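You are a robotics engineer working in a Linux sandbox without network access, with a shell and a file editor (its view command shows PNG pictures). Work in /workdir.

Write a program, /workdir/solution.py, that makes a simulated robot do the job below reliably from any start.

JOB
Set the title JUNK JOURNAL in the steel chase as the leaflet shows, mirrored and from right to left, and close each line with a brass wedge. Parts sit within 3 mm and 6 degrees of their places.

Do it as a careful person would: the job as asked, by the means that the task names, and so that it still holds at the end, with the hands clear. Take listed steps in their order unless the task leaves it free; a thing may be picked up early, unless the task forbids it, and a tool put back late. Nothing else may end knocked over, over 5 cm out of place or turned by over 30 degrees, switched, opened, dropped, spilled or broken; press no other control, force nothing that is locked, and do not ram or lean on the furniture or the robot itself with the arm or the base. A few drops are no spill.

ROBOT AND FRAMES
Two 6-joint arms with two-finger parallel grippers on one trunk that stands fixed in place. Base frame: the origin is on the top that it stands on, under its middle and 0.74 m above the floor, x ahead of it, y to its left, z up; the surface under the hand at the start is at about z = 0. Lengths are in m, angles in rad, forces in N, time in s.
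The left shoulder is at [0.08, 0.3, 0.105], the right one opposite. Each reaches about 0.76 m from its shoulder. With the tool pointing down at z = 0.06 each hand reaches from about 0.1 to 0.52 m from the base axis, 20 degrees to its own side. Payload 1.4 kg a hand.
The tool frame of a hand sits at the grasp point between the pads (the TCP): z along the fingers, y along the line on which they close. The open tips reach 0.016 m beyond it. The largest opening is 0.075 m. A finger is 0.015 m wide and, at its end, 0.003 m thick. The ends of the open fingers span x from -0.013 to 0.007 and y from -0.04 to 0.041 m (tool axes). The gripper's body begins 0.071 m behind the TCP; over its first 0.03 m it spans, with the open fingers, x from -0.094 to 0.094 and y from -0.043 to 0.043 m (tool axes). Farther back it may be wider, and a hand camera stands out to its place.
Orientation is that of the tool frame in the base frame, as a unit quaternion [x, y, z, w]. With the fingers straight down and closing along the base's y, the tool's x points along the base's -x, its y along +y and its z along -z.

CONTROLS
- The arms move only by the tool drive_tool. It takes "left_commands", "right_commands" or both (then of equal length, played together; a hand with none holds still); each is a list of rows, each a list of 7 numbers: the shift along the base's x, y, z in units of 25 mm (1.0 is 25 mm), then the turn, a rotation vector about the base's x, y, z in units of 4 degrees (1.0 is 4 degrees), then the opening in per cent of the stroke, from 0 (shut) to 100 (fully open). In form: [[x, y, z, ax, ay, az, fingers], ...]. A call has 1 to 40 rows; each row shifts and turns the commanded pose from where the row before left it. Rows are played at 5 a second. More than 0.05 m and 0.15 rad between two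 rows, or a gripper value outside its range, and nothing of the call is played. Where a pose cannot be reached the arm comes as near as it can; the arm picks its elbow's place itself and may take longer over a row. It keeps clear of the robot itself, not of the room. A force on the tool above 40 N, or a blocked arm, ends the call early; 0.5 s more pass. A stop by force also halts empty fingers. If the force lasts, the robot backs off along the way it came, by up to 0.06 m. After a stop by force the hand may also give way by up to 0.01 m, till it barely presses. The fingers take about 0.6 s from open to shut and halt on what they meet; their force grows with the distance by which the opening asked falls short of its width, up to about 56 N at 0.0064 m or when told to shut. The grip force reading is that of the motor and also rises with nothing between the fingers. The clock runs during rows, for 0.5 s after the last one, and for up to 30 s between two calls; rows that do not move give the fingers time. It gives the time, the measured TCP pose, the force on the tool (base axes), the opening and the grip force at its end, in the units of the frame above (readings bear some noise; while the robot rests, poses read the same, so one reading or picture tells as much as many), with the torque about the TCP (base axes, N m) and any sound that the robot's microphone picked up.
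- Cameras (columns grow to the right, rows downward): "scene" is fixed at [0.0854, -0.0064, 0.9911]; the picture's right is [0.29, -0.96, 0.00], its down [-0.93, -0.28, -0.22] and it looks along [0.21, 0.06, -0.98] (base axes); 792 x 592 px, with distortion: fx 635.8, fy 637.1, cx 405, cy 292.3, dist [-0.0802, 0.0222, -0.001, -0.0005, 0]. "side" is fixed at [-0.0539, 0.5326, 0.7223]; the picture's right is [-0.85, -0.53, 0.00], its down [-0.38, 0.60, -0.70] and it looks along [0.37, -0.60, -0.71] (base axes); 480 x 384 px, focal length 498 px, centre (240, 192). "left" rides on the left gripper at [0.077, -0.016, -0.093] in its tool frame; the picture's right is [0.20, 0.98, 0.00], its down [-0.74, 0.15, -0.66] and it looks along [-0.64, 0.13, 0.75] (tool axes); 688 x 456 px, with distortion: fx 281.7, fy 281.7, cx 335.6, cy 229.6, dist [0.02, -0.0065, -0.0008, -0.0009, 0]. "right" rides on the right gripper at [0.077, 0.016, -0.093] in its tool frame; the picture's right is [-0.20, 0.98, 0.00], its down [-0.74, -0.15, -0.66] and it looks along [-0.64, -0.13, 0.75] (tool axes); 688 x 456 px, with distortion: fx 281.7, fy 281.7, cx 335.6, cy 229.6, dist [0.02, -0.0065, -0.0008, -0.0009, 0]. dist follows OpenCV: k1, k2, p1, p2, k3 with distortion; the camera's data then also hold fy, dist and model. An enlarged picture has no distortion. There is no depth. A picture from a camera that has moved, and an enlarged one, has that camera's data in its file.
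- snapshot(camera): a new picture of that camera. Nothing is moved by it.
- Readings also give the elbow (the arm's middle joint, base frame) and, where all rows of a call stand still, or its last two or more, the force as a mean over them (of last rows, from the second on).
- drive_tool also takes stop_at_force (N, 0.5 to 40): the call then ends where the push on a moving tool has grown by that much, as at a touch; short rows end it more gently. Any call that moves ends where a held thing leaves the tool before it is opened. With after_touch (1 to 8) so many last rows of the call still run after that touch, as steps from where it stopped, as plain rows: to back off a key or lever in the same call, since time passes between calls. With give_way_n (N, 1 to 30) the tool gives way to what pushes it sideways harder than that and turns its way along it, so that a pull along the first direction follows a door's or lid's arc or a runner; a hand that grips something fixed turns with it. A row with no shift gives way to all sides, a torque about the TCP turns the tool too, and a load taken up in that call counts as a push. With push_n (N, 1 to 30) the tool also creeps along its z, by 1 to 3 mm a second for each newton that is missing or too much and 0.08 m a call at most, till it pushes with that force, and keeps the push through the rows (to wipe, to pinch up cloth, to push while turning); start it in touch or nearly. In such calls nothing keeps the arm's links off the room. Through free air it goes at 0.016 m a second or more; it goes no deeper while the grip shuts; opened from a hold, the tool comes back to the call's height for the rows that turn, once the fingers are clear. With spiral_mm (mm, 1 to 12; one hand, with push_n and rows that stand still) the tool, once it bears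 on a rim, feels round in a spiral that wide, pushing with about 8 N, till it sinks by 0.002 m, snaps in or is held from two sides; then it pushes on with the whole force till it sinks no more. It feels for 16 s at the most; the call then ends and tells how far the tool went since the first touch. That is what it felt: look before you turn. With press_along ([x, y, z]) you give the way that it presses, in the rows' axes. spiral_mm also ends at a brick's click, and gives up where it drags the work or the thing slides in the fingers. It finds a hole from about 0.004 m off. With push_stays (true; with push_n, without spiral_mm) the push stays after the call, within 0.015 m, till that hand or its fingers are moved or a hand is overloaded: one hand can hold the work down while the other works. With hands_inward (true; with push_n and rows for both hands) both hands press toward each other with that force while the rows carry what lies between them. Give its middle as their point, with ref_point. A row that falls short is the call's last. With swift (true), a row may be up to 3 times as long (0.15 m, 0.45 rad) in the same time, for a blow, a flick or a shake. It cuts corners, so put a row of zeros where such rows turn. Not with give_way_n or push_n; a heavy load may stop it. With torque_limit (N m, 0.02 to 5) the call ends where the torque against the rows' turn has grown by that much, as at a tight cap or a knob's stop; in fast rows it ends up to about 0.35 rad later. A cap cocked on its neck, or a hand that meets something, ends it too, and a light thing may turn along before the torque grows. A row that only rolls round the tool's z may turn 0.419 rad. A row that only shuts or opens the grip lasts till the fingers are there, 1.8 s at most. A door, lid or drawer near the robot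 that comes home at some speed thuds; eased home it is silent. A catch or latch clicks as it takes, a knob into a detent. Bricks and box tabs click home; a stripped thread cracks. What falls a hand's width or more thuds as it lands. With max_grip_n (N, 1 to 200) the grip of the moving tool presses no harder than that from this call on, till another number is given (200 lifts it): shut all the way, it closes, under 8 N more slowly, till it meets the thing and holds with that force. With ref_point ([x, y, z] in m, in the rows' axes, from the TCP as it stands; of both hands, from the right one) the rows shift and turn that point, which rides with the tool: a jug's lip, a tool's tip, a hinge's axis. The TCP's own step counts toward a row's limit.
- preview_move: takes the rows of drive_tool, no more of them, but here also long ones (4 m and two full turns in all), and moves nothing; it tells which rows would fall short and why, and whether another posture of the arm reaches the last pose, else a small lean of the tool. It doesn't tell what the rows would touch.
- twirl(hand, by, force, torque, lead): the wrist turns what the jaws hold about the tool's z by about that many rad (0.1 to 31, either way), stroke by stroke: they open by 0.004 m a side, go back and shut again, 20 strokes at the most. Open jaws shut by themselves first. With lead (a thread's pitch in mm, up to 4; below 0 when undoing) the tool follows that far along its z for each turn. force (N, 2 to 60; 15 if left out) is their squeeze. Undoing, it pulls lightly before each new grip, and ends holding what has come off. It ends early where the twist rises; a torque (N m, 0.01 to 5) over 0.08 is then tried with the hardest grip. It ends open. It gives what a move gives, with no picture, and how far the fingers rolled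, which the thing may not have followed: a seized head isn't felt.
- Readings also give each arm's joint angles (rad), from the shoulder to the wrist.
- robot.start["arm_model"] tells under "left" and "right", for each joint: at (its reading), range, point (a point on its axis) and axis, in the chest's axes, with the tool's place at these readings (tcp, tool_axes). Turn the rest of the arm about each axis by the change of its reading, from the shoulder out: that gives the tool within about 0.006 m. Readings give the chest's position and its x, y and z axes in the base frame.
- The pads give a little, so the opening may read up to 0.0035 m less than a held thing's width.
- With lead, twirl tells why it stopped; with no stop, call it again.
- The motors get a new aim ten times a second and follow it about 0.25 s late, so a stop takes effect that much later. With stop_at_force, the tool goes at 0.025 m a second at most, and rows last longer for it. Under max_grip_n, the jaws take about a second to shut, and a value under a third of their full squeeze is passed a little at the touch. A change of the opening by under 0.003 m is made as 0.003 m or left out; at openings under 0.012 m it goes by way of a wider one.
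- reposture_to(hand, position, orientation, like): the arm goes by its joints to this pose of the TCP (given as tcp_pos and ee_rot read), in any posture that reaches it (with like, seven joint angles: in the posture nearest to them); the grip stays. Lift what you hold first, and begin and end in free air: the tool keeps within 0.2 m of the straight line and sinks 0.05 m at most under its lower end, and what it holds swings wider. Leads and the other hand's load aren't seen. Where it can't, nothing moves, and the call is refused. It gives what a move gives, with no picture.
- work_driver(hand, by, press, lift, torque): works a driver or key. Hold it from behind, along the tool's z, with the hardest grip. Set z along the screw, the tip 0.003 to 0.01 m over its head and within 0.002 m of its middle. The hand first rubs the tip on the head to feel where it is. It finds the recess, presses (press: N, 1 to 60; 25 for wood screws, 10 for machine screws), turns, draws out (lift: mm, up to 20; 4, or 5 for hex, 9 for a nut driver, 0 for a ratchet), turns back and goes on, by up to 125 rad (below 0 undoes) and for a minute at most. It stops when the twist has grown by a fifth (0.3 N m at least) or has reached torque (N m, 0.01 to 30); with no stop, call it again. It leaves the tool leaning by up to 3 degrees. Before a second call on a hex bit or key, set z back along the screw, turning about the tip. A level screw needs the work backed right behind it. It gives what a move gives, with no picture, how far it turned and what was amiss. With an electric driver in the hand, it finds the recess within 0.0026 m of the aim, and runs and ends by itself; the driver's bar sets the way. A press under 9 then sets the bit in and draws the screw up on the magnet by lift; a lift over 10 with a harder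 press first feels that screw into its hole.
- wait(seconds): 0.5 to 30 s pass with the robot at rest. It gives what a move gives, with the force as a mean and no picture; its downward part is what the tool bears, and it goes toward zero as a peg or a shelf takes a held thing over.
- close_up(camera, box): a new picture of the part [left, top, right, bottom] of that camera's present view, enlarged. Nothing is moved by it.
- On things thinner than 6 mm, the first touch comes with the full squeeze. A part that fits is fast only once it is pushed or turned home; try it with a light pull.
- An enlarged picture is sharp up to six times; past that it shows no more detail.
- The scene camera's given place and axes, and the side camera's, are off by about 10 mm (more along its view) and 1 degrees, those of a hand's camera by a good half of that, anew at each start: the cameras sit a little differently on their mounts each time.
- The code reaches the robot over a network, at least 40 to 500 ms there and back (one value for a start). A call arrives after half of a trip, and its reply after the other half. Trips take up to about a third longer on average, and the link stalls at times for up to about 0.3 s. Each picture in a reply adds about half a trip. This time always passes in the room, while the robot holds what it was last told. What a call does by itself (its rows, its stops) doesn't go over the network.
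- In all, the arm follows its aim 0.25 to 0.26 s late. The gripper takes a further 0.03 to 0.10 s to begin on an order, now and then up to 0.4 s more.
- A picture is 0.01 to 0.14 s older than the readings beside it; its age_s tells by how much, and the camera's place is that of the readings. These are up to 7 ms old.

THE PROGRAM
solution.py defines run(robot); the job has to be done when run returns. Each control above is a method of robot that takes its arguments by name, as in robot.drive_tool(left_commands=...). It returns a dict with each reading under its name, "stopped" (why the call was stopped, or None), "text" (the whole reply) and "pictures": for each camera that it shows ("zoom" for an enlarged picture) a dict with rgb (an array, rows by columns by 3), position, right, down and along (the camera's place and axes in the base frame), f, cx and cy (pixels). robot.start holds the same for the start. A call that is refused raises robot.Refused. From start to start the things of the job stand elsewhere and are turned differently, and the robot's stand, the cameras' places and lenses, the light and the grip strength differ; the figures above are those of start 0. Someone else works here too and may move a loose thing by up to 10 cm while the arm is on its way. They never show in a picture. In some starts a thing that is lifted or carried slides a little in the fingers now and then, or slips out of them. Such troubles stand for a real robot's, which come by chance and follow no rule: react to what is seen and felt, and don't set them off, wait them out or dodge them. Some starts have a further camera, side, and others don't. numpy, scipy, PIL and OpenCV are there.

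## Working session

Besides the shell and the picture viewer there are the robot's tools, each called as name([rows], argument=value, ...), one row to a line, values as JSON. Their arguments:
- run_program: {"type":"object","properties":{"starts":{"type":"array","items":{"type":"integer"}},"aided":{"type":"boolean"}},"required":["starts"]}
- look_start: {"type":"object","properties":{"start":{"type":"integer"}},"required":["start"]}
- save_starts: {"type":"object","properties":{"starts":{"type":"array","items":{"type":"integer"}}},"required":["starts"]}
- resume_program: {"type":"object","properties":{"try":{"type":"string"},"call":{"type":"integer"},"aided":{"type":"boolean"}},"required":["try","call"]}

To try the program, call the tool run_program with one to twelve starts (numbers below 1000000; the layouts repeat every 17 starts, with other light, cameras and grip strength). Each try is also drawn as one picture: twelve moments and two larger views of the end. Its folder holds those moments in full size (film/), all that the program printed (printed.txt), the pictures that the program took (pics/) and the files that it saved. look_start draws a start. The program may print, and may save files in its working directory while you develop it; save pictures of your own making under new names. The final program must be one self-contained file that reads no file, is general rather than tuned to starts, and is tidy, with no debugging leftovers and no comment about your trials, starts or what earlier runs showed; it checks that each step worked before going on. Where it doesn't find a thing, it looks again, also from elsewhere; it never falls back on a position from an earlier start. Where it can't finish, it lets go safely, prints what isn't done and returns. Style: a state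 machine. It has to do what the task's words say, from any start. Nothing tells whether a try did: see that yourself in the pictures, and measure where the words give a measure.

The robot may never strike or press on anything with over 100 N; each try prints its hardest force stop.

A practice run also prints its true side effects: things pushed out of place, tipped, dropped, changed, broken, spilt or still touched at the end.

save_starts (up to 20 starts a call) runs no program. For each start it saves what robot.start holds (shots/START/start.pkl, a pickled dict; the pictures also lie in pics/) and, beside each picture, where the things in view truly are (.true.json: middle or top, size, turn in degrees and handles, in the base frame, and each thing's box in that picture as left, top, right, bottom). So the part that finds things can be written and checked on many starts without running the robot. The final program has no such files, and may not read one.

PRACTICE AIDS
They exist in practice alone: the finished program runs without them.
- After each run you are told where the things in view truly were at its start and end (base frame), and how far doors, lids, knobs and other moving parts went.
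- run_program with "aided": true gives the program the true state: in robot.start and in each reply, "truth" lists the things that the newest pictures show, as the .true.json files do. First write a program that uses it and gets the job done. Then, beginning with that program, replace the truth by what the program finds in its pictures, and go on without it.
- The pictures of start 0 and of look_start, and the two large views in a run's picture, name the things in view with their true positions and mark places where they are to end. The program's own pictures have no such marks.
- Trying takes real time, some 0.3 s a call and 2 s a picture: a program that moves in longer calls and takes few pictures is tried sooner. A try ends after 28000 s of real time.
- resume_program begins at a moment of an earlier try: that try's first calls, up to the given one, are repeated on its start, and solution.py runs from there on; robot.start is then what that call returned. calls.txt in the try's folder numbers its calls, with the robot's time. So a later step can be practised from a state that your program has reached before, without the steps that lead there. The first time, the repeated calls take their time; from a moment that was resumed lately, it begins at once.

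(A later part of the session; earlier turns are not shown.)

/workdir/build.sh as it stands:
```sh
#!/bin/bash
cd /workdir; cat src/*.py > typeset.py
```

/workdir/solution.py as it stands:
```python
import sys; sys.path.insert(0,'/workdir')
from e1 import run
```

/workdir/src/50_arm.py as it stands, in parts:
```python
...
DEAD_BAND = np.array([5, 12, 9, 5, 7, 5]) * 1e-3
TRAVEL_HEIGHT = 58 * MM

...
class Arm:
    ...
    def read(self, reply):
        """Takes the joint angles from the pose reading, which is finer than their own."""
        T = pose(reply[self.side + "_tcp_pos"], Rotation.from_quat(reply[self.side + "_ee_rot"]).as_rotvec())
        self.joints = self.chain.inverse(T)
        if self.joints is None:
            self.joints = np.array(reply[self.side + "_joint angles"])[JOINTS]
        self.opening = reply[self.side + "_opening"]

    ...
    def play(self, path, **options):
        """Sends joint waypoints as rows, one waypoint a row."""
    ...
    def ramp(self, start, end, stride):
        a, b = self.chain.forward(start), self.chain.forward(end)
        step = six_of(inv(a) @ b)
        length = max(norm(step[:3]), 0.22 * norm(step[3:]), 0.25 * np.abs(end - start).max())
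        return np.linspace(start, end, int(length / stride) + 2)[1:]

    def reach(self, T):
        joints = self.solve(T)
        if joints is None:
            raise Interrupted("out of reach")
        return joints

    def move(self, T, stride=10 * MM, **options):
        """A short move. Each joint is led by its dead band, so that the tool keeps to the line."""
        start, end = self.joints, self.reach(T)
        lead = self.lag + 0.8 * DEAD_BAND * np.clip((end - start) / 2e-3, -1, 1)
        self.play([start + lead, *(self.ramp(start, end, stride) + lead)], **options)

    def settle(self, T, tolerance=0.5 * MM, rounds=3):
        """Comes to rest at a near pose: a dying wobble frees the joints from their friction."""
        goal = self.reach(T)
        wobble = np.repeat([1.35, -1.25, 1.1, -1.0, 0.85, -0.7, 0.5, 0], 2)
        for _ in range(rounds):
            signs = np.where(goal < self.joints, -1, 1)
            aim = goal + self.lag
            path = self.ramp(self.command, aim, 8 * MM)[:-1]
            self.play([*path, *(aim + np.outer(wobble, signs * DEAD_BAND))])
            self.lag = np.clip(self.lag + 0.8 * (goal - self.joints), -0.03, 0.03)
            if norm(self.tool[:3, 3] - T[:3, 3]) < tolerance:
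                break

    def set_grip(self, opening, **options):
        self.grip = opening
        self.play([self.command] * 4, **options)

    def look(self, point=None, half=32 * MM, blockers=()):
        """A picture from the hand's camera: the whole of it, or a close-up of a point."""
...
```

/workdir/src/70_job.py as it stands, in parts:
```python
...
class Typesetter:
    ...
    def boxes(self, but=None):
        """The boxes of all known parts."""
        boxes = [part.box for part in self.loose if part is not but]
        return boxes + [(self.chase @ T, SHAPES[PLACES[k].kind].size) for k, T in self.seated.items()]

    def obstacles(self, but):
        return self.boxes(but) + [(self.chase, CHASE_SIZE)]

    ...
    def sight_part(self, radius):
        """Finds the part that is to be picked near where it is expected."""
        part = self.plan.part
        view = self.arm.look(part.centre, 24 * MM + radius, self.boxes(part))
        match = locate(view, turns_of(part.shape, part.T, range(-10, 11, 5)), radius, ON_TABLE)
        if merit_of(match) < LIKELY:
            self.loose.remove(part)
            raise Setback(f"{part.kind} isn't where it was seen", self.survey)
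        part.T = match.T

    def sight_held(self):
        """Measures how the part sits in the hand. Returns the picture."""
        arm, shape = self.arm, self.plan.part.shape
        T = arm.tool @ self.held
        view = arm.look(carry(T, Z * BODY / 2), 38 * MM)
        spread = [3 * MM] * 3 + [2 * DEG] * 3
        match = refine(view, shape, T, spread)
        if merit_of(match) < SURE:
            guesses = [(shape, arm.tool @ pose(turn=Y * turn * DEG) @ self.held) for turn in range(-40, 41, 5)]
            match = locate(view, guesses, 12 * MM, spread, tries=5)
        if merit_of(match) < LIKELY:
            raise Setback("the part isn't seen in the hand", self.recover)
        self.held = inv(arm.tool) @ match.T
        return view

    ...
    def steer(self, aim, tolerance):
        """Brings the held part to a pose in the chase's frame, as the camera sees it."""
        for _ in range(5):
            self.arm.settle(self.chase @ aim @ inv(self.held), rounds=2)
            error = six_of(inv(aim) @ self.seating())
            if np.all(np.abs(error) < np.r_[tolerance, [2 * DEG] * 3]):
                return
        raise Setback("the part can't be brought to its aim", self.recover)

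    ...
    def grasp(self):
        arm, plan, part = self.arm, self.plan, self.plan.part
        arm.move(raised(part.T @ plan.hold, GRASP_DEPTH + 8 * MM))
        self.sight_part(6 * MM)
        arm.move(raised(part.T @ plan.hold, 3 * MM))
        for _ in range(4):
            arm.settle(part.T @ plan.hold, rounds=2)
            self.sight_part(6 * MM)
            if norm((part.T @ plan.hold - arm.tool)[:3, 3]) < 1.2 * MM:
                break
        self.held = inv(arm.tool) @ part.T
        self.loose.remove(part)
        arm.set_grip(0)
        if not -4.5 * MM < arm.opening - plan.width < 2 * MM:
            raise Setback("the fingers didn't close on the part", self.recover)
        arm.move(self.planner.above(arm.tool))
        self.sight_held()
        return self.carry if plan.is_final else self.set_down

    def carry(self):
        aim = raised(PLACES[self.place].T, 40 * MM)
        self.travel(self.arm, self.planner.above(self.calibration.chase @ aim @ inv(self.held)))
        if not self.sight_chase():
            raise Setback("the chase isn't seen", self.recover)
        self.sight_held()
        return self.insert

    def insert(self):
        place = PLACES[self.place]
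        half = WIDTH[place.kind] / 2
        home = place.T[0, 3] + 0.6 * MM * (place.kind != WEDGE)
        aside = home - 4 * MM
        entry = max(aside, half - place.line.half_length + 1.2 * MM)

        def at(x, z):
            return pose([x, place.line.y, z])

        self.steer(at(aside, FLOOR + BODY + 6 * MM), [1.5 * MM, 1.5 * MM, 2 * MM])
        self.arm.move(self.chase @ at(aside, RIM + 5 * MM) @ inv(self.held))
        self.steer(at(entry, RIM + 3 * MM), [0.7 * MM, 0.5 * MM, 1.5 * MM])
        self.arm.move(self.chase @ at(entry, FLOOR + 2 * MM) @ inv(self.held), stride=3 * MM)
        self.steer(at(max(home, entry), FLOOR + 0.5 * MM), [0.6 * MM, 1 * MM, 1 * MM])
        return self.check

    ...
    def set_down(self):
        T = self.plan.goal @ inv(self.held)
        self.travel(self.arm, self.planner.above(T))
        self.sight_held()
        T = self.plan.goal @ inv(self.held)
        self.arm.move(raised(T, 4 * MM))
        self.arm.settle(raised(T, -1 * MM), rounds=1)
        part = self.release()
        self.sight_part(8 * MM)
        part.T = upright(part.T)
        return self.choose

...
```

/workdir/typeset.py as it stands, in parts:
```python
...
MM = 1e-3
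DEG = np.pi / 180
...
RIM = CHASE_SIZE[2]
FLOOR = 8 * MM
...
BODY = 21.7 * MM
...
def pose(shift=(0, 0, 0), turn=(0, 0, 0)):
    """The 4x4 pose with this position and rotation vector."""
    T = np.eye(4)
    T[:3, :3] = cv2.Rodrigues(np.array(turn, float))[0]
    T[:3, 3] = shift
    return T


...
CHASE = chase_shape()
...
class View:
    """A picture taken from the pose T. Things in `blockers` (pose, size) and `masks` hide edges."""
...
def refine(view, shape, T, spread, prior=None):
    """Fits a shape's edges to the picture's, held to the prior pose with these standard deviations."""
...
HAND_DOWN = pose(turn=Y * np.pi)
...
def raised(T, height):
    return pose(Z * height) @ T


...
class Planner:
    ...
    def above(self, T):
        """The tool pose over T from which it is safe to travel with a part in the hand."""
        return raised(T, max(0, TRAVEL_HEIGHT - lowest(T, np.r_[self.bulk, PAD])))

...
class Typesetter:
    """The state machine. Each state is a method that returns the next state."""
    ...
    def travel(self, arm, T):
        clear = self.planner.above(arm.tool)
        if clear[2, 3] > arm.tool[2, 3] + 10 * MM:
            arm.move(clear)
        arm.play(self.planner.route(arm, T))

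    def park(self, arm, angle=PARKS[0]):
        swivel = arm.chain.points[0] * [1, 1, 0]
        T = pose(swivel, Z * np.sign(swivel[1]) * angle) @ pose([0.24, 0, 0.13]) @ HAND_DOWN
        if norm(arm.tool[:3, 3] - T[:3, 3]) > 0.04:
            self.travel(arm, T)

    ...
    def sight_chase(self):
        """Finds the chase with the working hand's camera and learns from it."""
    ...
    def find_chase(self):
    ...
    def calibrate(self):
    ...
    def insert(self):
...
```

```bash
cd /workdir && cat runs/013_start*/log.txt
```

```text
left 0 a q mean [-0.8  4.8 -2.9  2.9 -1.6  0.5] sd [1.1 3.8 2.4 1.9 1.8 1.2] dir [-0.3  0.4  1.9  0.7  1.1  0.5] | p mean [-0.1  0.1 -1.1] sd [0.5 0.2 1.7]
left 0 b q mean [-0.7  2.4  1.  -0.6 -0.2 -0.9] sd [0.9 2.  4.  2.2 1.3 1.4] dir [ 0.1 -0.1 -2.1 -0.9 -0.3  0.2] | p mean [ 0.   0.3 -1.1] sd [0.5 0.5 1. ]
left 0 c q mean [-0.6  3.   0.5  0.5  0.2 -1.1] sd [0.7 3.3 3.4 3.6 0.9 1.9] dir [ 0.  -1.7 -1.8 -1.8 -0.4  0.7] | p mean [-0.1  0.4 -1.2] sd [0.4 0.3 0.7]
left 0 d q mean [-0.8  5.4 -4.9  1.7  0.6 -0.5] sd [1.3 4.  4.3 3.  1.5 1.1] dir [-0.7 -2.7 -1.2 -1.2 -0.9 -0.7] | p mean [ 0.8 -0.1 -0.8] sd [0.6 0.3 0.9]
left 0 e q mean [-0.7  7.4 -5.8  1.7 -0.1 -0.9] sd [1.5 1.8 4.6 2.9 1.3 2.5] dir [-0.9  0.7 -0.7 -0.9 -0.6 -0.7] | p mean [ 0.8 -0.3 -1.4] sd [0.5 0.7 1.3]
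left 0 f q mean [ -0.   11.  -15.1   9.2   0.9  -0. ] sd [1.8 8.  7.3 5.3 3.3 5. ] dir [-1.5 -3.3 -2.  -3.  -2.6 -3.9] | p mean [ 1.  -0.7 -0.4] sd [0.8 0.9 2.2]
left 1 a q mean [ 4.2  5.3 -1.6 -0.9  0.5  0.7] sd [1.8 2.3 2.1 1.2 1.6 1.3] dir [-1.1  0.2  0.4  0.5 -0.  -0.1] | p mean [ 0.6 -0.9 -0.9] sd [0.6 0.4 0.4]
left 1 b q mean [ 2.4  5.3 -4.4  1.2 -0.6  0.3] sd [1.8 3.2 3.6 2.5 0.9 2.4] dir [-0.4  0.6 -0.4 -0.3  0.4 -1.2] | p mean [ 0.9 -0.6 -0.2] sd [0.6 0.4 0.5]
left 1 c q mean [ 2.9  8.2 -6.   1.  -0.6 -0.3] sd [1.4 1.9 1.9 1.3 0.7 0.8] dir [-0.8  0.1 -0.3 -0.6 -0.5  0.3] | p mean [ 1.4 -0.6 -0.5] sd [0.4 0.4 0.4]
left 1 d q mean [ 4.2  6.8 -4.3  0.6  1.5  1.3] sd [1.1 1.6 1.8 1.7 2.  1.3] dir [-0.6 -0.6 -0.5 -1.2 -1.2 -1.1] | p mean [ 1.  -0.7 -0.6] sd [0.4 0.4 0.4]
left 1 e q mean [ 2.1  6.1 -5.1  1.5  0.  -3.2] sd [1.1 1.6 1.9 1.  1.6 2.4] dir [-0.5  0.5 -0.2 -0.1 -0.3  0.2] | p mean [ 1.  -0.2 -0.3] sd [0.5 0.4 0.5]
left 1 f q mean [ 2.4 11.  -9.   4.6  0.9 -1. ] sd [2.2 7.9 8.3 4.8 2.8 4.3] dir [-1.5  0.  -4.4 -4.  -1.5 -3.8] | p mean [ 1.2 -0.2 -0.4] sd [1.6 0.7 2.6]
right 0 a q mean [ 1.3  0.3 -0.2  0.8  1.7 -1.8] sd [1.4 3.1 3.5 2.1 1.2 1.7] dir [ 0.  -2.6 -0.7  0.4  0.1 -0.2] | p mean [-0.2  0.1  0. ] sd [0.5 0.6 1.1]
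right 0 b q mean [ 0.4  1.2  4.8 -0.8  2.2 -0.6] sd [0.6 2.3 2.7 3.3 1.8 1.8] dir [ 0.   1.1  0.6  2.  -0.7 -0.6] | p mean [-0.6 -0.9 -1.4] sd [0.5 0.4 0.7]
right 0 c q mean [-0.4 -2.2  9.1 -3.9  2.2 -1.7] sd [0.8 1.7 2.4 1.6 0.6 2.6] dir [-0.4  0.1  1.7  0.2  0.2 -1.7] | p mean [-0.6 -1.3 -1.2] sd [0.6 0.5 0.9]
right 0 d q mean [-0.1 -1.8  9.  -3.2  2.4 -0.5] sd [0.8 5.  4.8 3.9 0.9 1.1] dir [-0.4 -3.9 -0.4 -1.5  0.1 -0. ] | p mean [-0.8 -1.3 -1.3] sd [0.3 0.3 1.3]
right 0 e q mean [ 0.4 -0.8  8.3 -4.7  2.1 -0.6] sd [0.9 1.7 3.8 2.  0.5 0.8] dir [-0.4  0.   2.6 -0.9 -0.  -0.4] | p mean [-0.6 -0.8 -1.6] sd [0.8 0.7 1.3]
right 0 f q mean [ 0.1 -1.5  8.  -2.4  1.9 -0.1] sd [ 3.1 10.5  5.5  4.4  3.9  4.4] dir [-2.2 -9.6 -3.7 -3.4 -3.2 -3.6] | p mean [-0.9 -1.1 -1.2] sd [0.8 1.1 2.9]
right 1 a q mean [-2.7  1.8  3.9 -1.   1.7 -5.4] sd [1.2 1.5 1.5 2.2 1.1 2.6] dir [ 0.2 -0.8  0.3  0.1 -0.   1.3] | p mean [-1.2 -1.  -1.3] sd [0.3 0.2 0.3]
right 1 b q mean [-1.3  2.5  3.3  0.5  0.7 -0.8] sd [1.2 2.  0.6 1.3 1.4 2.4] dir [-0.1 -1.3 -0.1 -0.  -0.4  0.8] | p mean [-1.2 -0.3 -1.2] sd [0.3 0.3 0.4]
right 1 c q mean [-3.   1.8  4.  -0.1 -0.2 -3.6] sd [1.1 1.5 1.6 1.8 1.1 1.8] dir [ 0.3 -0.1 -0.8 -0.4 -0.6  0.7] | p mean [-1.4 -0.7 -1.2] sd [0.6 0.3 0.4]
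right 1 d q mean [-2.7  2.   4.3 -0.6  0.  -2.5] sd [2.1 1.2 2.8 2.5 1.1 1.7] dir [-0.9 -0.5 -2.4 -2.2 -0.8  0.2] | p mean [-1.3 -0.6 -1.3] sd [0.4 0.4 0.6]
right 1 e q mean [-4.2  1.8  5.4 -1.   0.4 -4.8] sd [1.3 1.5 1.4 1.7 1.7 2. ] dir [-0.3  0.4 -0.6  0.6  0.2  0.1] | p mean [-1.6 -1.1 -1.5] sd [0.4 0.2 0.3]
right 1 f q mean [-5.3  2.3  5.1  1.4 -3.5 -4.9] sd [3.4 5.3 8.  6.2 2.4 5.3] dir [-1.7 -4.7 -6.4 -5.1 -1.  -3.2] | p mean [-2.  -0.6 -1.4] sd [1.1 0.7 2.6]
left 0 a q mean [ 0.3  4.5 -1.7  3.7 -0.2 -2.3] sd [1.4 3.7 4.3 2.6 1.  1.8] dir [-1.1  1.2  2.6  1.1  0.2  0.5] | p mean [-0.4  0.3 -1.1] sd [0.5 0.7 0.8]
left 0 b q mean [ 0.3  3.  -2.5  2.7  0.2 -0.8] sd [0.9 2.4 4.4 3.3 1.6 1.9] dir [-0.2  0.7 -1.1  0.9  0.   1.3] | p mean [-0.1 -0.  -0.5] sd [0.5 0.4 0.9]
left 0 c q mean [-0.1  3.3 -1.7  3.3 -0.7 -1.6] sd [1.6 2.4 3.  1.7 0.6 1.1] dir [-0.8 -1.7 -1.   0.1  0.1  0.1] | p mean [-0.3  0.3 -0.7] sd [0.6 0.5 0.6]
left 0 d q mean [ 1.9  4.7 -1.7  0.7  1.2 -1.5] sd [1.7 4.8 5.3 2.8 0.9 1.7] dir [-1.2 -2.6 -2.2 -1.2 -0.1 -1. ] | p mean [-0.1 -0.5 -1.3] sd [0.8 0.6 1.6]
left 0 e q mean [ 1.1  1.1 -0.9  2.7  1.4 -2.2] sd [0.8 1.8 2.7 2.6 1.2 2.5] dir [-0.1 -0.5 -0.8  0.3 -0.2  0.9] | p mean [-0.3  0.2 -0.1] sd [0.6 0.7 0.8]
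left 0 f q mean [ 1.5  5.8 -2.9  3.1  2.6  2. ] sd [2.1 8.2 9.9 8.1 3.1 4. ] dir [-1.8 -5.1 -8.8 -6.7 -2.  -3.2] | p mean [-0.3 -0.  -1.3] sd [0.7 0.9 2.5]
left 1 a q mean [ 3.1  2.3 -1.5  2.1  1.  -1.7] sd [1.6 2.8 2.8 1.8 0.9 2.6] dir [-1.  -0.4 -0.7  0.5 -0.   0.1] | p mean [-0.1 -0.5 -0.1] sd [0.5 0.4 0.5]
left 1 b q mean [ 2.4  3.5 -3.4  2.   1.4 -1.4] sd [1.6 1.3 3.2 3.1 1.9 2.2] dir [0.7 0.2 1.  0.3 0.4 1.2] | p mean [ 0.4 -0.2 -0. ] sd [0.5 0.3 0.8]
left 1 c q mean [ 3.   3.5 -4.7  4.4  0.4  0.7] sd [1.  3.1 2.6 2.4 1.3 1.7] dir [ 0.3 -2.3 -0.2 -0.6  0.4 -0.4] | p mean [ 0.3 -0.6  0.4] sd [0.6 0.4 0.8]
left 1 d q mean [ 2.8  1.3 -1.3  3.8 -0.  -0.4] sd [2.6 1.9 2.1 1.6 1.3 1.7] dir [-0.7 -0.3  0.6 -0.3 -0.3  0.8] | p mean [-0.5 -0.7  0.1] sd [0.5 0.7 0.4]
left 1 e q mean [ 4.5  2.1 -2.   3.8  0.8 -0.5] sd [0.9 2.2 2.2 1.7 1.5 2.1] dir [-0.3 -0.6 -1.6 -0.3  1.1  0.7] | p mean [-0.3 -1.   0.1] sd [0.7 0.4 0.4]
left 1 f q mean [ 5.   4.1 -5.8  6.2 -0.3 -2.1] sd [3.  6.3 6.9 4.4 3.1 4.5] dir [-1.7 -5.6 -6.6 -1.7 -1.6 -3.8] | p mean [ 0.3 -1.1  0.5] sd [1.4 0.8 2.2]
right 0 a q mean [-1.4  2.7 -1.   3.3 -1.7 -2.5] sd [1.3 2.8 8.3 5.2 1.7 2.3] dir [ 0.1  0.3  4.   3.6 -0.1 -0.2] | p mean [-0.2 -0.7 -0.7] sd [1.1 0.6 2.1]
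right 0 b q mean [-2.3  3.6  0.2  2.  -1.3 -4. ] sd [0.5 2.4 5.6 4.1 1.3 1.6] dir [ 0.1 -1.8 -0.   0.1 -0.2  0.6] | p mean [ 0.1 -1.  -1.3] sd [0.4 0.5 1.5]
right 0 c q mean [-3.5  1.6  3.   0.4 -0.7 -5.3] sd [1.5 2.5 1.5 2.5 0.7 1.7] dir [-0.8  0.   0.8 -0.8 -0.1 -0.2] | p mean [ 0.3 -1.6 -1.2] sd [0.8 0.7 0.9]
right 0 d q mean [-2.9 -1.   7.9 -1.1 -0.3 -5.9] sd [1.4 1.7 3.  2.6 1.2 2. ] dir [-0.9 -0.9 -0.8 -2.2 -0.4  0.5] | p mean [-0.4 -2.  -1.4] sd [0.5 0.6 0.6]
right 0 e q mean [-3.5 -1.8  8.5 -2.4 -0.8 -4.8] sd [0.9 1.7 3.9 4.7 1.  1.7] dir [-0.5  1.3  1.  -2.3 -0.3  0.3] | p mean [-0.2 -2.1 -1.3] sd [0.6 0.6 1.1]
right 0 f q mean [-3.   0.1  5.  -1.2 -0.9 -4. ] sd [ 3.5 12.   7.5  3.7  3.6  5.4] dir [ -2.3 -10.8  -5.5  -2.6  -3.2  -3.3] | p mean [ 0.1 -1.5 -1.2] sd [1.4 1.1 3.3]
right 1 a q mean [-7.3  4.2  0.3 -0.3 -2.8 -9.7] sd [1.4 3.3 2.8 3.  1.  2.7] dir [-0.5 -0.3  0.8  1.   0.3  0.5] | p mean [-0.4 -1.7 -1. ] sd [0.6 0.4 0.4]
right 1 b q mean [-8.7  2.7  0.7 -0.9 -2.5 -9.7] sd [1.2 3.1 2.8 2.  1.7 1.7] dir [-0.4  0.   0.5  0.7  0.1 -0. ] | p mean [-0.4 -2.1 -0.8] sd [0.6 0.5 0.5]
right 1 c q mean [-8.2  4.4 -0.4 -1.3 -1.9 -8.8] sd [1.5 2.8 1.5 2.1 1.9 2.8] dir [ 0.1  1.7 -0.2 -0.   0.9  2. ] | p mean [-0.1 -2.1 -0.9] sd [0.4 0.4 0.4]
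right 1 d q mean [-7.3  1.6  0.1  1.5 -1.5 -7.9] sd [3.4 2.6 3.1 1.  1.5 3. ] dir [-1.3  0.7 -1.8  0.5 -1.   0.8] | p mean [-0.7 -1.8 -0.3] sd [0.9 0.9 0.5]
right 1 e q mean [-5.4  2.3 -1.1  3.  -1.4 -7.3] sd [2.3 1.9 3.  2.1 0.8 1.9] dir [-0.2 -1.3 -1.5 -0.5 -0.2 -0.2] | p mean [-0.7 -1.3 -0.1] sd [0.9 0.5 0.7]
right 1 f q mean [-6.6  6.1 -4.7  3.9 -4.5 -7. ] sd [2.4 4.8 6.7 4.  1.8 2.9] dir [-1.  -3.  -3.9 -2.9 -0.7 -1.5] | p mean [ 0.1 -1.2 -0.2] sd [1.4 0.5 2.4]
```

```bash
cd /workdir && python - <<'EOF'
p='src/50_arm.py';s=open(p).read()
a=s.index('    def settle');b=s.index('    def set_grip')
s=s[:a]+'''    def settle(self, T, is_free=True):
        """Glides to a near pose and rests there. A dying tremor frees the joints from their friction."""
        goal = self.reach(T)
        path = [*self.ramp(self.joints, goal, 1.5 * MM), *[goal] * 13]
        tremor = np.minimum(0.6 + 0.115 * np.arange(len(path))[::-1], 2.1) * (-1) ** np.arange(len(path))
        self.play([*(path + self.lag + np.outer(tremor, DEAD_BAND * TREMOR_SIGNS)), goal + self.lag])
        if is_free:
            self.lag = np.clip(self.lag + 0.5 * (goal - self.joints), -0.02, 0.02)

'''+s[b:]
s=s.replace('TRAVEL_HEIGHT =','TREMOR_SIGNS = np.array([1, 1, -1, 1, 1, 1])\nTRAVEL_HEIGHT =')
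open(p,'w').write(s)
p='src/70_job.py';s=open(p).read()
s=s.replace("view = arm.look(carry(T, Z * BODY / 2), 38 * MM)\n        spread = [3 * MM] * 3 + [2 * DEG] * 3\n        match = refine(view, shape, T, spread)",
"view = arm.look(carry(T, Z * BODY / 2), 38 * MM, self.obstacles())\n        spread = [3 * MM] * 3 + [2 * DEG] * 3\n        match = refine(view, shape, T, [0.5 * MM] * 3 + [DEG] * 3)")
s=s.replace("def obstacles(self, but):","def obstacles(self, but=None):")
s=s.replace("24 * MM + radius, self.boxes(part))","24 * MM + radius, self.obstacles(part))")
s=s.replace("self.arm.settle(self.chase @ aim @ inv(self.held), rounds=2)","self.arm.settle(self.chase @ aim @ inv(self.held), is_free=aim[2, 3] > RIM)")
s=s.replace("arm.settle(part.T @ plan.hold, rounds=2)","arm.settle(part.T @ plan.hold)")
s=s.replace("self.arm.settle(raised(T, -1 * MM), rounds=1)","self.arm.settle(raised(T, -1.5 * MM), is_free=False)")
s=s.replace('''        self.arm.move(self.chase @ at(aside, RIM + 5 * MM) @ inv(self.held))
''','''        if entry > aside:
            self.arm.settle(self.chase @ at(aside, RIM + 4 * MM) @ inv(self.held))
''')
s=s.replace('''        self.arm.move(self.chase @ at(entry, FLOOR + 2 * MM) @ inv(self.held), stride=3 * MM)
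''','''        self.steer(at(entry, FLOOR + 2.5 * MM), [1.5 * MM, 1.2 * MM, 2.5 * MM])
''')
s=s.replace("        arm.move(raised(part.T @ plan.hold, 3 * MM))\n","")
s=s.replace("< 1.2 * MM:\n                break","< 1.5 * MM:\n                break")
open(p,'w').write(s)
EOF
./build.sh; echo "import sys; sys.path.insert(0,'/workdir')
from wrap import run" > solution.py
```

```text
(no output)
```

run_program(starts=[5], aided=true)

```text
start 5: the program ran to its end; ended at 238 s after 118 calls; force stops 0; side effects: ty u1 is still touched; picture: runs/014_start5/film.png
truly, at the start (base frame, m): type chase middle [0.368, -0.001, 0.008], turned -88.0 degrees; letter j block middle [0.104, -0.047, 0.012], turned 118.0 degrees; letter u block middle [0.316, 0.158, 0.012], turned -113.0 degrees; letter n block middle [0.484, -0.028, 0.012], turned -96.0 degrees; letter k block middle [0.276, 0.217, 0.012], turned -41.0 degrees; brass wedge middle [0.252, -0.173, 0.011], turned 99.0 degrees; letter j block middle [0.256, 0.036, 0.012], turned -44.0 degrees; letter o block middle [0.502, 0.092, 0.012], turned -102.0 degrees; letter u block middle [0.443, 0.242, 0.012], turned -61.0 degrees; letter r block middle [0.268, 0.115, 0.012], turned 71.0 degrees; letter n block middle [0.412, -0.201, 0.012], turned -48.0 degrees; letter a block middle [0.502, -0.122, 0.012], turned 73.0 degrees; letter l block middle [0.251, -0.072, 0.012], turned 0.0 degrees; brass wedge middle [0.35, -0.174, 0.011], turned 45.0 degrees; purple ticket pack middle [0.257, 0.395, 0.007], turned -87.0 degrees; green ticket pack middle [0.257, 0.469, 0.007], turned -94.0 degrees
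truly, at the end (base frame, m): type chase middle [0.368, -0.001, 0.008], turned -88.0 degrees; letter j block middle [0.104, -0.047, 0.012], turned 118.0 degrees; letter u block middle [0.316, 0.158, 0.012], turned -113.0 degrees; letter n block middle [0.484, -0.028, 0.012], turned -96.0 degrees; letter k block middle [0.276, 0.217, 0.012], turned -41.0 degrees; brass wedge middle [0.252, -0.173, 0.011], turned 99.0 degrees; letter j block middle [0.399, -0.039, 0.019], turned -89.0 degrees; letter o block middle [0.502, 0.092, 0.012], turned -102.0 degrees; letter u block middle [0.069, 0.543, 0.11], turned 86.0 degrees; letter r block middle [0.268, 0.115, 0.012], turned 71.0 degrees; letter n block middle [0.412, -0.201, 0.012], turned -48.0 degrees; letter a block middle [0.502, -0.122, 0.012], turned 73.0 degrees; letter l block middle [0.251, -0.072, 0.012], turned 0.0 degrees; brass wedge middle [0.35, -0.174, 0.011], turned 45.0 degrees; music section middle [0.05, -0.562, 0.013], turned -89.0 degrees; page rest middle [0.12, -0.562, 0.006], turned -90.0 degrees
insert: the part can't be brought to its aim
Not done: ['U', 'N', 'K', 'W', 'J', 'O', 'U', 'R', 'N', 'A', 'L', 'W']
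robot time 238 cpu 17 pics 70 calls 118
```

```bash
cd /workdir; grep -v "pic \|held\|^ *[0-9.]* part\| grip\|move err" runs/014_start5/log.txt | cut -c1-150 | sed -n '14,140p'
```

```text
  67.6 == grasp 0 right cpu 12 call 34
  76.1    settle err [ 0.1  0.2 -1.1 -0.2 -0.  -0.1] F [-0.3 -1.1 -0.8] lag [ 0.2 -2.   0.8 -0.1  0.5  1.5]
  80.4    settle err [-0.1 -0.3 -0.3 -0.3  0.1  0.1] F [-1.2  0.2 -0.6] lag [ 0.2 -4.   3.  -2.7  0.7  0.5]
  84.3 == carry 0 right cpu 12 call 43
  87.1 chase True [358.2  -5.8  -0.5  -0.1   0.  -88.7] ekf [358.1  -4.4 -88.7] off [ -3.   -1.8  18.   40.3  12.4 -25.7] [-0.3  0.  -0.1 -0.1 -0.1 -0
  87.1 == insert 0 right cpu 13 call 46
  87.1 steer to [35.1 30.  35.7]
  93.5    settle err [ 1.3  0.8  0.6  0.1 -0.1 -0. ] F [-0.2  0.7  0.2] lag [ 0.7 -6.1  8.  -4.2  1.   1.3]
  93.5 seating [35.6 31.3 35.7 -0.2 -0.  -0.1]
  93.5 steer to [35.1 30.  19. ]
 100.0    settle err [-0.4 -0.9  0.3 -0.2  0.2  0.3] F [-1.2 -1.4 -0.3] lag [ 1.2 -6.8  9.5 -7.1  0.8 -1.1]
 100.0 seating [35.9 30.  19.4 -0.2 -0.2 -0.3]
 104.5    settle err [ 0.   0.1  0.7  0.   0.  -0.1] F [-0.4 -0.2  0.5] lag [ 1.  -6.7 10.8 -8.4  0.8 -0.2]
 104.5 seating [35.5 30.3 19.3 -0.1  0.2 -0. ]
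 104.5 steer to [35.1 30.  10.5]
 109.8    settle err [-0.4  1.  -0.   0.3 -0.1  0. ] F [-1.1 -2.4  0. ] lag [ 1.  -6.7 10.8 -8.4  0.8 -0.2]
 109.8 seating [33.3 29.6 10.4  0.1  0.6 -0.1]
 114.6    settle err [-0.4  0.1 -0.2  0.2  0.1  0.1] F [-0.7 -0.5 -0.3] lag [ 1.  -6.7 10.8 -8.4  0.8 -0.2]
 114.6 seating [35.4 29.5  9.9  0.1 -0.1  0.4]
 114.6 steer to [39.1 30.   8.5]
 119.6    settle err [ 0.5  1.  -0.6  0.1 -0.2 -0.1] F [1.3 1.3 0.9] lag [ 1.  -6.7 10.8 -8.4  0.8 -0.2]
 119.6 seating [37.5 30.2  8.1  0.4  0.1  0.1]
 124.3    settle err [-0.6  0.7 -0.8 -0.  -0.2 -0.1] F [-0.6  0.3 -0.2] lag [ 1.  -6.7 10.8 -8.4  0.8 -0.2]
 124.3 seating [38.7 30.2  8.  -0.2  0.2 -0. ]
 124.3 == check 0 right cpu 14 call 67
 128.7 chase True [357.8  -4.7   0.6   0.    0.1 -88.5] ekf [358.1  -4.4 -88.7] off [ -3.   -1.4  17.8  40.1  12.5 -25.5] [-0.3  0.  -0.1 -0.1 -0.1 -0
 128.7 SEATED [('J', array([ 0.8, -0.1, -0.1, -1. , -0.2, -0.3]))]
 128.7 == choose 1 right cpu 14 call 71
 138.5 plan U left cost 0.1 final from [436.9 238.7   0.    0.    0.  -62.2] hold [  3.3   0.  -27.1   0.  -10.    0. ] open 41
 138.5 == calibrate 1 left cpu 14 call 73
 140.0 fingers True [ 73.8 -10.9 -88.3 -34.5 -27.3  74.6]
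 153.0 chase True [365.3 -10.4  -0.1  -0.1   0.1 -90.1] ekf [365.1 -10.5 -90. ] off [ 30.    0.5   0.7 -17.1   5.9  14. ] [-0.   0.  -0.   0.   0.2 -0
 157.2 chase True [363.2  -8.1  -0.7  -0.3   0.4 -90.1] ekf [364.4  -9.5 -90. ] off [ 30.3  -7.    8.7 -26.7   5.   11.2] [-0.1  0.  -0.   0.1  0.3 -0
 161.2 chase True [363.1  -9.8   0.1   0.    0.1 -90.3] ekf [364.6  -9.7 -90. ] off [ 29.5  -6.    8.4 -29.3   7.6  10.7] [-0.2  0.  -0.   0.1  0.1 -0
 166.5 chase True [363.8  -9.3  -0.2  -0.   -0.2 -90. ] ekf [364.2  -9.2 -89.9] off [ 29.2  -5.3   7.1 -26.6   7.8  13.2] [-0.3  0.  -0.  -0.   0.1 -0
 170.8 chase True [365.4 -10.9  -1.   -0.6  -0.2 -90. ] ekf [365.   -9.7 -90.2] off [ 28.1  -4.6   4.5 -26.9   6.9   8. ] [-0.2 -0.  -0.  -0.   0.  -0
 170.8 == choose 1 left cpu 15 call 86
 170.8 plan U left cost 0.2 final from [436.9 238.7   0.    0.    0.  -62.2] hold [  3.3   0.  -27.1   0.  -10.    0. ] open 41
 170.8 == approach 1 left cpu 15 call 86
 178.7 == grasp 1 left cpu 16 call 88
 187.4    settle err [-0.3  0.1  0.7  0.2 -0.  -0.1] F [ 0.6 -0.2 -0.6] lag [ 0.6 -0.4  2.1 -3.2  1.2 -0.3]
 191.3 == carry 1 left cpu 16 call 95
 195.2 chase True [364.1  -8.8   1.1  -0.4  -0.3 -90.3] ekf [364.8  -9.5 -90.1] off [ 28.6  -4.3   4.1 -27.2   7.8   7.8] [-0.3  0.  -0.1 -0.   0.1 -0
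 195.2 == insert 1 left cpu 16 call 98
 195.2 steer to [17.1 30.  35.7]
 202.7    settle err [ 0.4 -0.1 -1.   0.1  0.1  0.3] F [ 0.7 -0.2  0.9] lag [ 0.5 -2.7  4.2 -4.3  1.   2.1]
 202.7 seating [16.5 29.4 34.4 -0.1  0.  -0.2]
 202.7 steer to [17.1 30.  19. ]
 209.3    settle err [ 0.9  0.2 -1.4  0.2  0.   0. ] F [ 3.1 -2.9  0.6] lag [ 1.6 -5.4  6.2 -4.9  1.9  3.7]
 209.3 seating [17.  29.7 16.3 -0.3 -0.2 -0.4]
 213.8    settle err [ 1.  -0.4  1.6 -0.1  0.   0.1] F [-0.8  1.1  0.1] lag [ 1.7 -8.1 14.  -9.9  1.2  4.6]
 213.8 seating [17.  31.8 22.3  0.1 -0.1  0.1]
 218.6    settle err [-0.5  0.1  0.6  0.2  0.1 -0.2] F [-1.2  0.9 -0.1] lag [  1.7  -9.5  17.7 -13.8   1.6   2.9]
 218.6 seating [16.4 30.1 19.5 -0.2  0.1  0.3]
 223.1    settle err [-0.4 -0.2 -1.   0.1  0.1 -0. ] F [-0.8  0.4 -1.4] lag [  1.3 -10.2  17.  -13.1   1.5   2.2]
 223.1 seating [17.7 29.4 18.  -0.1  0.  -0. ]
 227.4    settle err [-0.2  0.  -2.7  0.2  0.1 -0. ] F [ 1.1 -0.6 -0.2] lag [  1.4 -12.3  15.4 -11.4   2.3   2.3]
 227.4 seating [17.1 29.2 16.1 -0.3 -0.1 -0.2]
 227.4 PRINT insert: the part can't be brought to its aim
 227.4 == recover 1 left cpu 17 call 116
 227.4 == finish 1 left cpu 17 call 116
 237.9 PRINT Not done: ['U', 'N', 'K', 'W', 'J', 'O', 'U', 'R', 'N', 'A', 'L', 'W']
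```

```bash
cd /workdir && cat > e2.py <<'EOF'
import sys; sys.path.insert(0,'/workdir')
from typeset import *
import wrap,time
np.set_printoptions(precision=1,suppress=True,linewidth=200)
def run(robot):
    f=open('log2.txt','w',buffering=1)
    j=Typesetter(robot);j.find_chase();a=j.arm=j.arms[0];j.calibrate()
    C=j.calibration.chase;rng=np.random.default_rng(0)
    base=C@pose([.017,.03,.055])@HAND_DOWN@pose(turn=Y*-10*DEG)
    j.travel(a,j.planner.above(base));j.sight_chase();C=j.chase
    a.move(base)
    def variant(T,name):
        goal=a.reach(T);path=[*a.ramp(a.joints,goal,1.5*MM),*[goal]*13];n=len(path);k=np.arange(n)
        tr=np.minimum(0.6 + 0.115 * k[::-1], 2.1)
        if name=='alt': w=np.outer(tr*(-1)**k,DEAD_BAND*TREMOR_SIGNS)
        if name=='same': w=np.outer(tr*(-1)**k,DEAD_BAND)
        if name=='mix': w=np.c_[tr*(-1)**k,.75*tr*(-1)**(k//2),.75*tr*(-1)**((k+1)//2),tr*(-1)**k,tr*(-1)**k,tr*(-1)**k]*DEAD_BAND
        a.play([*(path+w),goal])
    for name in ('alt','same','mix'):
        E=[]
        for k in range(8):
            T=pose(rng.normal(size=3)*[.001,.001,.002])@base
            t0=time.time();variant(T,name);r0=a.tool;q=a.joints-a.reach(T);t1=time.time()
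            rep=robot.snapshot(camera=a.side);a.read(rep);r1=a.tool
            v=View(rep['pictures'][a.side],a.camera);m=refine(v,CHASE,C,[.003]*3+[DEG]*3)
            true=C@inv(m.T)@r1
            e=np.r_[(r0-T)[:3,3],(r1-r0)[:3,3],(true-r1)[:3,3],(true-T)[:3,3]]*1e3;E.append(e)
            print(name,'read',e[:3],'later',e[3:6],'true-read',e[6:9],'q',q*1e3,'%.2f'%m.support,'%.1f %.1f'%(t1-t0,time.time()-t1),file=f)
        print(name,'SD',np.std(E,axis=0),file=f)
    j.park(a)
EOF
echo "import sys; sys.path.insert(0,'/workdir')
from e2 import run" > solution.py
```

```text
(no output)
```

run_program(starts=[5], aided=true)

```text
start 5: the program crashed; ended at 53 s after 20 calls; force stops 0; side effects: none; picture: runs/015_start5/film.png
truly, at the start (base frame, m): type chase middle [0.368, -0.001, 0.008], turned -88.0 degrees; letter j block middle [0.104, -0.047, 0.012], turned 118.0 degrees; letter u block middle [0.316, 0.158, 0.012], turned -113.0 degrees; letter n block middle [0.484, -0.028, 0.012], turned -96.0 degrees; letter k block middle [0.276, 0.217, 0.012], turned -41.0 degrees; brass wedge middle [0.252, -0.173, 0.011], turned 99.0 degrees; letter j block middle [0.256, 0.036, 0.012], turned -44.0 degrees; letter o block middle [0.502, 0.092, 0.012], turned -102.0 degrees; letter u block middle [0.443, 0.242, 0.012], turned -61.0 degrees; letter r block middle [0.268, 0.115, 0.012], turned 71.0 degrees; letter n block middle [0.412, -0.201, 0.012], turned -48.0 degrees; letter a block middle [0.502, -0.122, 0.012], turned 73.0 degrees; letter l block middle [0.251, -0.072, 0.012], turned 0.0 degrees; brass wedge middle [0.35, -0.174, 0.011], turned 45.0 degrees; purple ticket pack middle [0.257, 0.395, 0.007], turned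 -87.0 degrees; green ticket pack middle [0.257, 0.469, 0.007], turned -94.0 degrees
truly, at the end (base frame, m): type chase middle [0.368, -0.001, 0.008], turned -88.0 degrees; letter j block middle [0.104, -0.047, 0.012], turned 118.0 degrees; letter u block middle [0.316, 0.158, 0.012], turned -113.0 degrees; letter n block middle [0.484, -0.028, 0.012], turned -96.0 degrees; letter k block middle [0.276, 0.217, 0.012], turned -41.0 degrees; brass wedge middle [0.252, -0.173, 0.011], turned 99.0 degrees; letter j block middle [0.256, 0.036, 0.012], turned -44.0 degrees; letter o block middle [0.502, 0.092, 0.012], turned -102.0 degrees; letter u block middle [0.443, 0.242, 0.012], turned -61.0 degrees; letter r block middle [0.268, 0.115, 0.012], turned 71.0 degrees; letter n block middle [0.412, -0.201, 0.012], turned -48.0 degrees; letter a block middle [0.502, -0.122, 0.012], turned 73.0 degrees; letter l block middle [0.251, -0.072, 0.012], turned 0.0 degrees; brass wedge middle [0.35, -0.174, 0.011], turned 45.0 degrees; music section middle [0.05, -0.562, 0.013], turned -89.0 degrees; marbled section middle [0.05, -0.474, 0.013], turned -89.0 degrees
Traceback (most recent call last):
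  File "/workdir/e2.py", line 24, in run
    rep=robot.snapshot(camera=a.side);a.read(rep);r1=a.tool
                                      ~~~~~~^^^^^
  File "/workdir/typeset.py", line 609, in read
    T = pose(reply[self.side + "_tcp_pos"], Rotation.from_quat(reply[self.side + "_ee_rot"]).as_rotvec())
             ~~~~~^^^^^^^^^^^^^^^^^^^^^^^^
KeyError: 'left_tcp_pos'
```

```bash
cd /workdir; cat runs/015_start5/log2.txt
```

```text
(no output)
```

```bash
cd /workdir && cat shots/5/pics/000_left.json; echo; sed -i "s/rep=robot.snapshot(camera=a.side);a.read(rep);r1=a.tool/rep=robot.snapshot(camera=a.side);a.joints=a.chain.inverse(reported_pose(rep['pictures'][a.side])@inv(B0));r1=a.tool/; s/j=Typesetter(robot);j.find_chase()/j=Typesetter(robot);B0=j.arms[0].bracket.copy();j.find_chase()/" e2.py
```

```text
{"position": [0.3194, 0.2797, 0.2146], "right": [-0.2032, 0.9791, -0.0049], "down": [0.7442, 0.1577, 0.6492], "along": [0.6363, 0.1283, -0.7606], "f": 281.7, "cx": 335.6, "cy": 229.6, "fy": 281.7, "dist": [0.02, -0.0065, -0.0008, -0.0009, 0], "model": "radial", "age_s": 0.029}
```

run_program(starts=[5], aided=true)

```text
start 5: the program ran to its end; ended at 168 s after 68 calls; force stops 0; side effects: none; picture: runs/016_start5/film.png
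truly, at the start (base frame, m): type chase middle [0.368, -0.001, 0.008], turned -88.0 degrees; letter j block middle [0.104, -0.047, 0.012], turned 118.0 degrees; letter u block middle [0.316, 0.158, 0.012], turned -113.0 degrees; letter n block middle [0.484, -0.028, 0.012], turned -96.0 degrees; letter k block middle [0.276, 0.217, 0.012], turned -41.0 degrees; brass wedge middle [0.252, -0.173, 0.011], turned 99.0 degrees; letter j block middle [0.256, 0.036, 0.012], turned -44.0 degrees; letter o block middle [0.502, 0.092, 0.012], turned -102.0 degrees; letter u block middle [0.443, 0.242, 0.012], turned -61.0 degrees; letter r block middle [0.268, 0.115, 0.012], turned 71.0 degrees; letter n block middle [0.412, -0.201, 0.012], turned -48.0 degrees; letter a block middle [0.502, -0.122, 0.012], turned 73.0 degrees; letter l block middle [0.251, -0.072, 0.012], turned 0.0 degrees; brass wedge middle [0.35, -0.174, 0.011], turned 45.0 degrees; purple ticket pack middle [0.257, 0.395, 0.007], turned -87.0 degrees; green ticket pack middle [0.257, 0.469, 0.007], turned -94.0 degrees
truly, at the end (base frame, m): type chase middle [0.368, -0.001, 0.008], turned -88.0 degrees; letter j block middle [0.104, -0.047, 0.012], turned 118.0 degrees; letter u block middle [0.316, 0.158, 0.012], turned -113.0 degrees; letter n block middle [0.484, -0.028, 0.012], turned -96.0 degrees; letter k block middle [0.276, 0.217, 0.012], turned -41.0 degrees; brass wedge middle [0.252, -0.173, 0.011], turned 99.0 degrees; letter j block middle [0.256, 0.036, 0.012], turned -44.0 degrees; letter o block middle [0.502, 0.092, 0.012], turned -102.0 degrees; letter u block middle [0.443, 0.242, 0.012], turned -61.0 degrees; letter r block middle [0.268, 0.115, 0.012], turned 71.0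 degrees; letter n block middle [0.412, -0.201, 0.012], turned -48.0 degrees; letter a block middle [0.502, -0.122, 0.012], turned 73.0 degrees; letter l block middle [0.251, -0.072, 0.012], turned 0.0 degrees; brass wedge middle [0.35, -0.174, 0.011], turned 45.0 degrees; music section middle [0.05, -0.562, 0.013], turned -89.0 degrees; marbled section middle [0.05, -0.474, 0.013], turned -89.0 degrees
```

```bash
cd /workdir; cat runs/016_start5/log2.txt
```

```text
alt read [-0.7  0.3 -3. ] later [-0.5 -0.4  0.1] true-read [-0.9  0.8 -0.1] q [-0.2  1.1  9.9 -6.3 -1.9  0.2] 0.84 2.0 1.5
alt read [-0.9  0.2 -1.2] later [ 0.1 -0.2  0.2] true-read [-1.6  0.1  0.1] q [ 0.2 -1.5  7.5 -3.3 -1.9  0.8] 0.85 1.9 0.8
alt read [ 0.  -0.4 -2.9] later [-0.6 -0.1 -0. ] true-read [-1.2 -0.1 -0.1] q [ 0.9  7.3 -1.6 -0.8 -0.  -4.5] 0.81 2.0 1.3
alt read [-1.   1.2 -4.3] later [-0.4 -0.4  0.1] true-read [-0.8  0.6 -0.4] q [ -1.1  -1.5  19.9 -11.5  -2.1  -0.8] 0.82 1.8 1.1
alt read [ 0.   0.4 -0.4] later [-0.5 -0.6  0.2] true-read [-0.5  1.2 -0.2] q [ 0.  -0.9  3.3 -1.7  1.9  0.5] 0.82 1.9 1.7
alt read [-0.4  1.1 -2.3] later [-0.4 -0.5  0.2] true-read [-1.6  0.1 -0.1] q [-0.9  2.1  5.4 -0.3 -0.3 -6.4] 0.82 1.5 1.1
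alt read [0.  0.3 1.4] later [-0.5 -0.6 -0.1] true-read [-1.3  0.5 -0. ] q [-0.1  0.2 -5.7  6.7 -0.2 -5.3] 0.84 1.3 1.6
alt read [-0.7  1.  -2.2] later [-0.4 -0.5 -0.2] true-read [-1.2  0.6  0.3] q [-0.3 -1.7 11.9 -5.4 -0.1 -1.4] 0.83 1.8 1.1
alt SD [0.4 0.5 1.6 0.2 0.2 0.1 0.4 0.4 0.2 0.4 0.6 1.7]
same read [ 1.9 -1.5 -1.3] later [-0.7 -0.2 -0.1] true-read [-1.2  0.  -0.2] q [  0.2  12.8 -17.9   3.7   2.1   0.8] 0.81 1.2 1.5
same read [0.2 0.6 1.9] later [-0.6 -0.4  0.1] true-read [-1.1  0.3  0.2] q [-0.5 -5.7  2.7 -0.3  1.7 -1.1] 0.88 1.4 1.0
same read [ 0.   1.8 -0.2] later [-0.8 -1.1 -0.1] true-read [-1.5  0.4  0. ] q [-2.2 -3.6  7.2 -0.9  1.8 -0.4] 0.85 1.4 1.5
same read [-0.8  1.4 -3. ] later [-1.  -0.6 -0.3] true-read [-0.7  0.6 -0.1] q [-0.7 -1.2 14.3 -6.1 -0.1 -3.4] 0.82 1.9 1.2
same read [ 0.5  0.2 -5. ] later [-0.3 -0.8 -0.3] true-read [-1.3  0.5 -0. ] q [ -0.4   5.9   9.3 -10.6   2.    1.3] 0.82 1.5 1.6
same read [-1.8  1.  -5.8] later [-0.  -0.2 -0. ] true-read [-1.8 -0.3 -0.2] q [ 1.3  3.1 17.6 -7.7 -0.  -4.6] 0.83 1.7 0.9
same read [-2.2  1.2 -3.3] later [-0.6 -0.3 -0. ] true-read [-0.6  0.9 -0.3] q [ 1.6 -1.  15.  -3.2  0.2 -1.4] 0.81 2.0 1.3
same read [-1.2  0.5 -4.2] later [-0.1  0.   0.3] true-read [-1.6  0.1 -0.1] q [ 0.9  6.5  5.1 -1.   0.2  0.8] 0.85 1.6 0.8
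same SD [1.3 1.  2.4 0.3 0.3 0.2 0.4 0.3 0.1 1.1 1.  2.6]
mix read [-0.5 -0.1 -1. ] later [-0.3 -0.6  0.2] true-read [-1.2  0.6  0.1] q [ 1.1 -1.7  7.1 -4.4  0.  -4. ] 0.82 1.9 1.3
mix read [-1.2  1.7 -5.2] later [-0.4 -0.6 -0.1] true-read [-0.4  1.1 -0.3] q [-0.1  1.2 18.6 -9.1  2.  -0.3] 0.83 1.8 1.0
mix read [-0.4  0.4 -0.3] later [-0.4 -0.5 -0. ] true-read [-1.1  0.8  0. ] q [ 0.6 -2.7  5.9 -2.8  2.   2.5] 0.85 2.0 1.5
mix read [-0.5  0.8 -0.7] later [-0.4 -0.2 -0.2] true-read [-1.6 -0.1  0.1] q [  0.2  -8.   17.4 -10.8   2.    0.8] 0.83 2.1 1.1
mix read [-0.5  0.8 -2.4] later [-0.1  0.2  0.4] true-read [-1.2  0.1 -0.1] q [ -0.4  -6.   20.1 -13.2  -0.2  -2.6] 0.86 2.2 1.7
mix read [-0.7  1.3 -1.9] later [-0.5 -0.2 -0. ] true-read [-0.9  0.6 -0.2] q [-0.6  0.2  7.3 -0.3 -0.2 -6.1] 0.83 1.5 1.1
mix read [ 0.4 -0.1  0.4] later [-0.8 -0.6  0.1] true-read [-1.4  0.1  0.1] q [ -0.4  -9.   14.5 -12.6  -0.3  -3.5] 0.84 2.2 1.9
mix read [-0.4  2.  -5.5] later [-0.6 -0.2  0.4] true-read [-0.8  0.5 -0.3] q [ -2.2   0.5  21.2 -12.4  -0.3  -5. ] 0.83 1.9 1.2
mix SD [0.4 0.7 2.1 0.2 0.3 0.2 0.3 0.4 0.2 0.2 1.  2.1]
```

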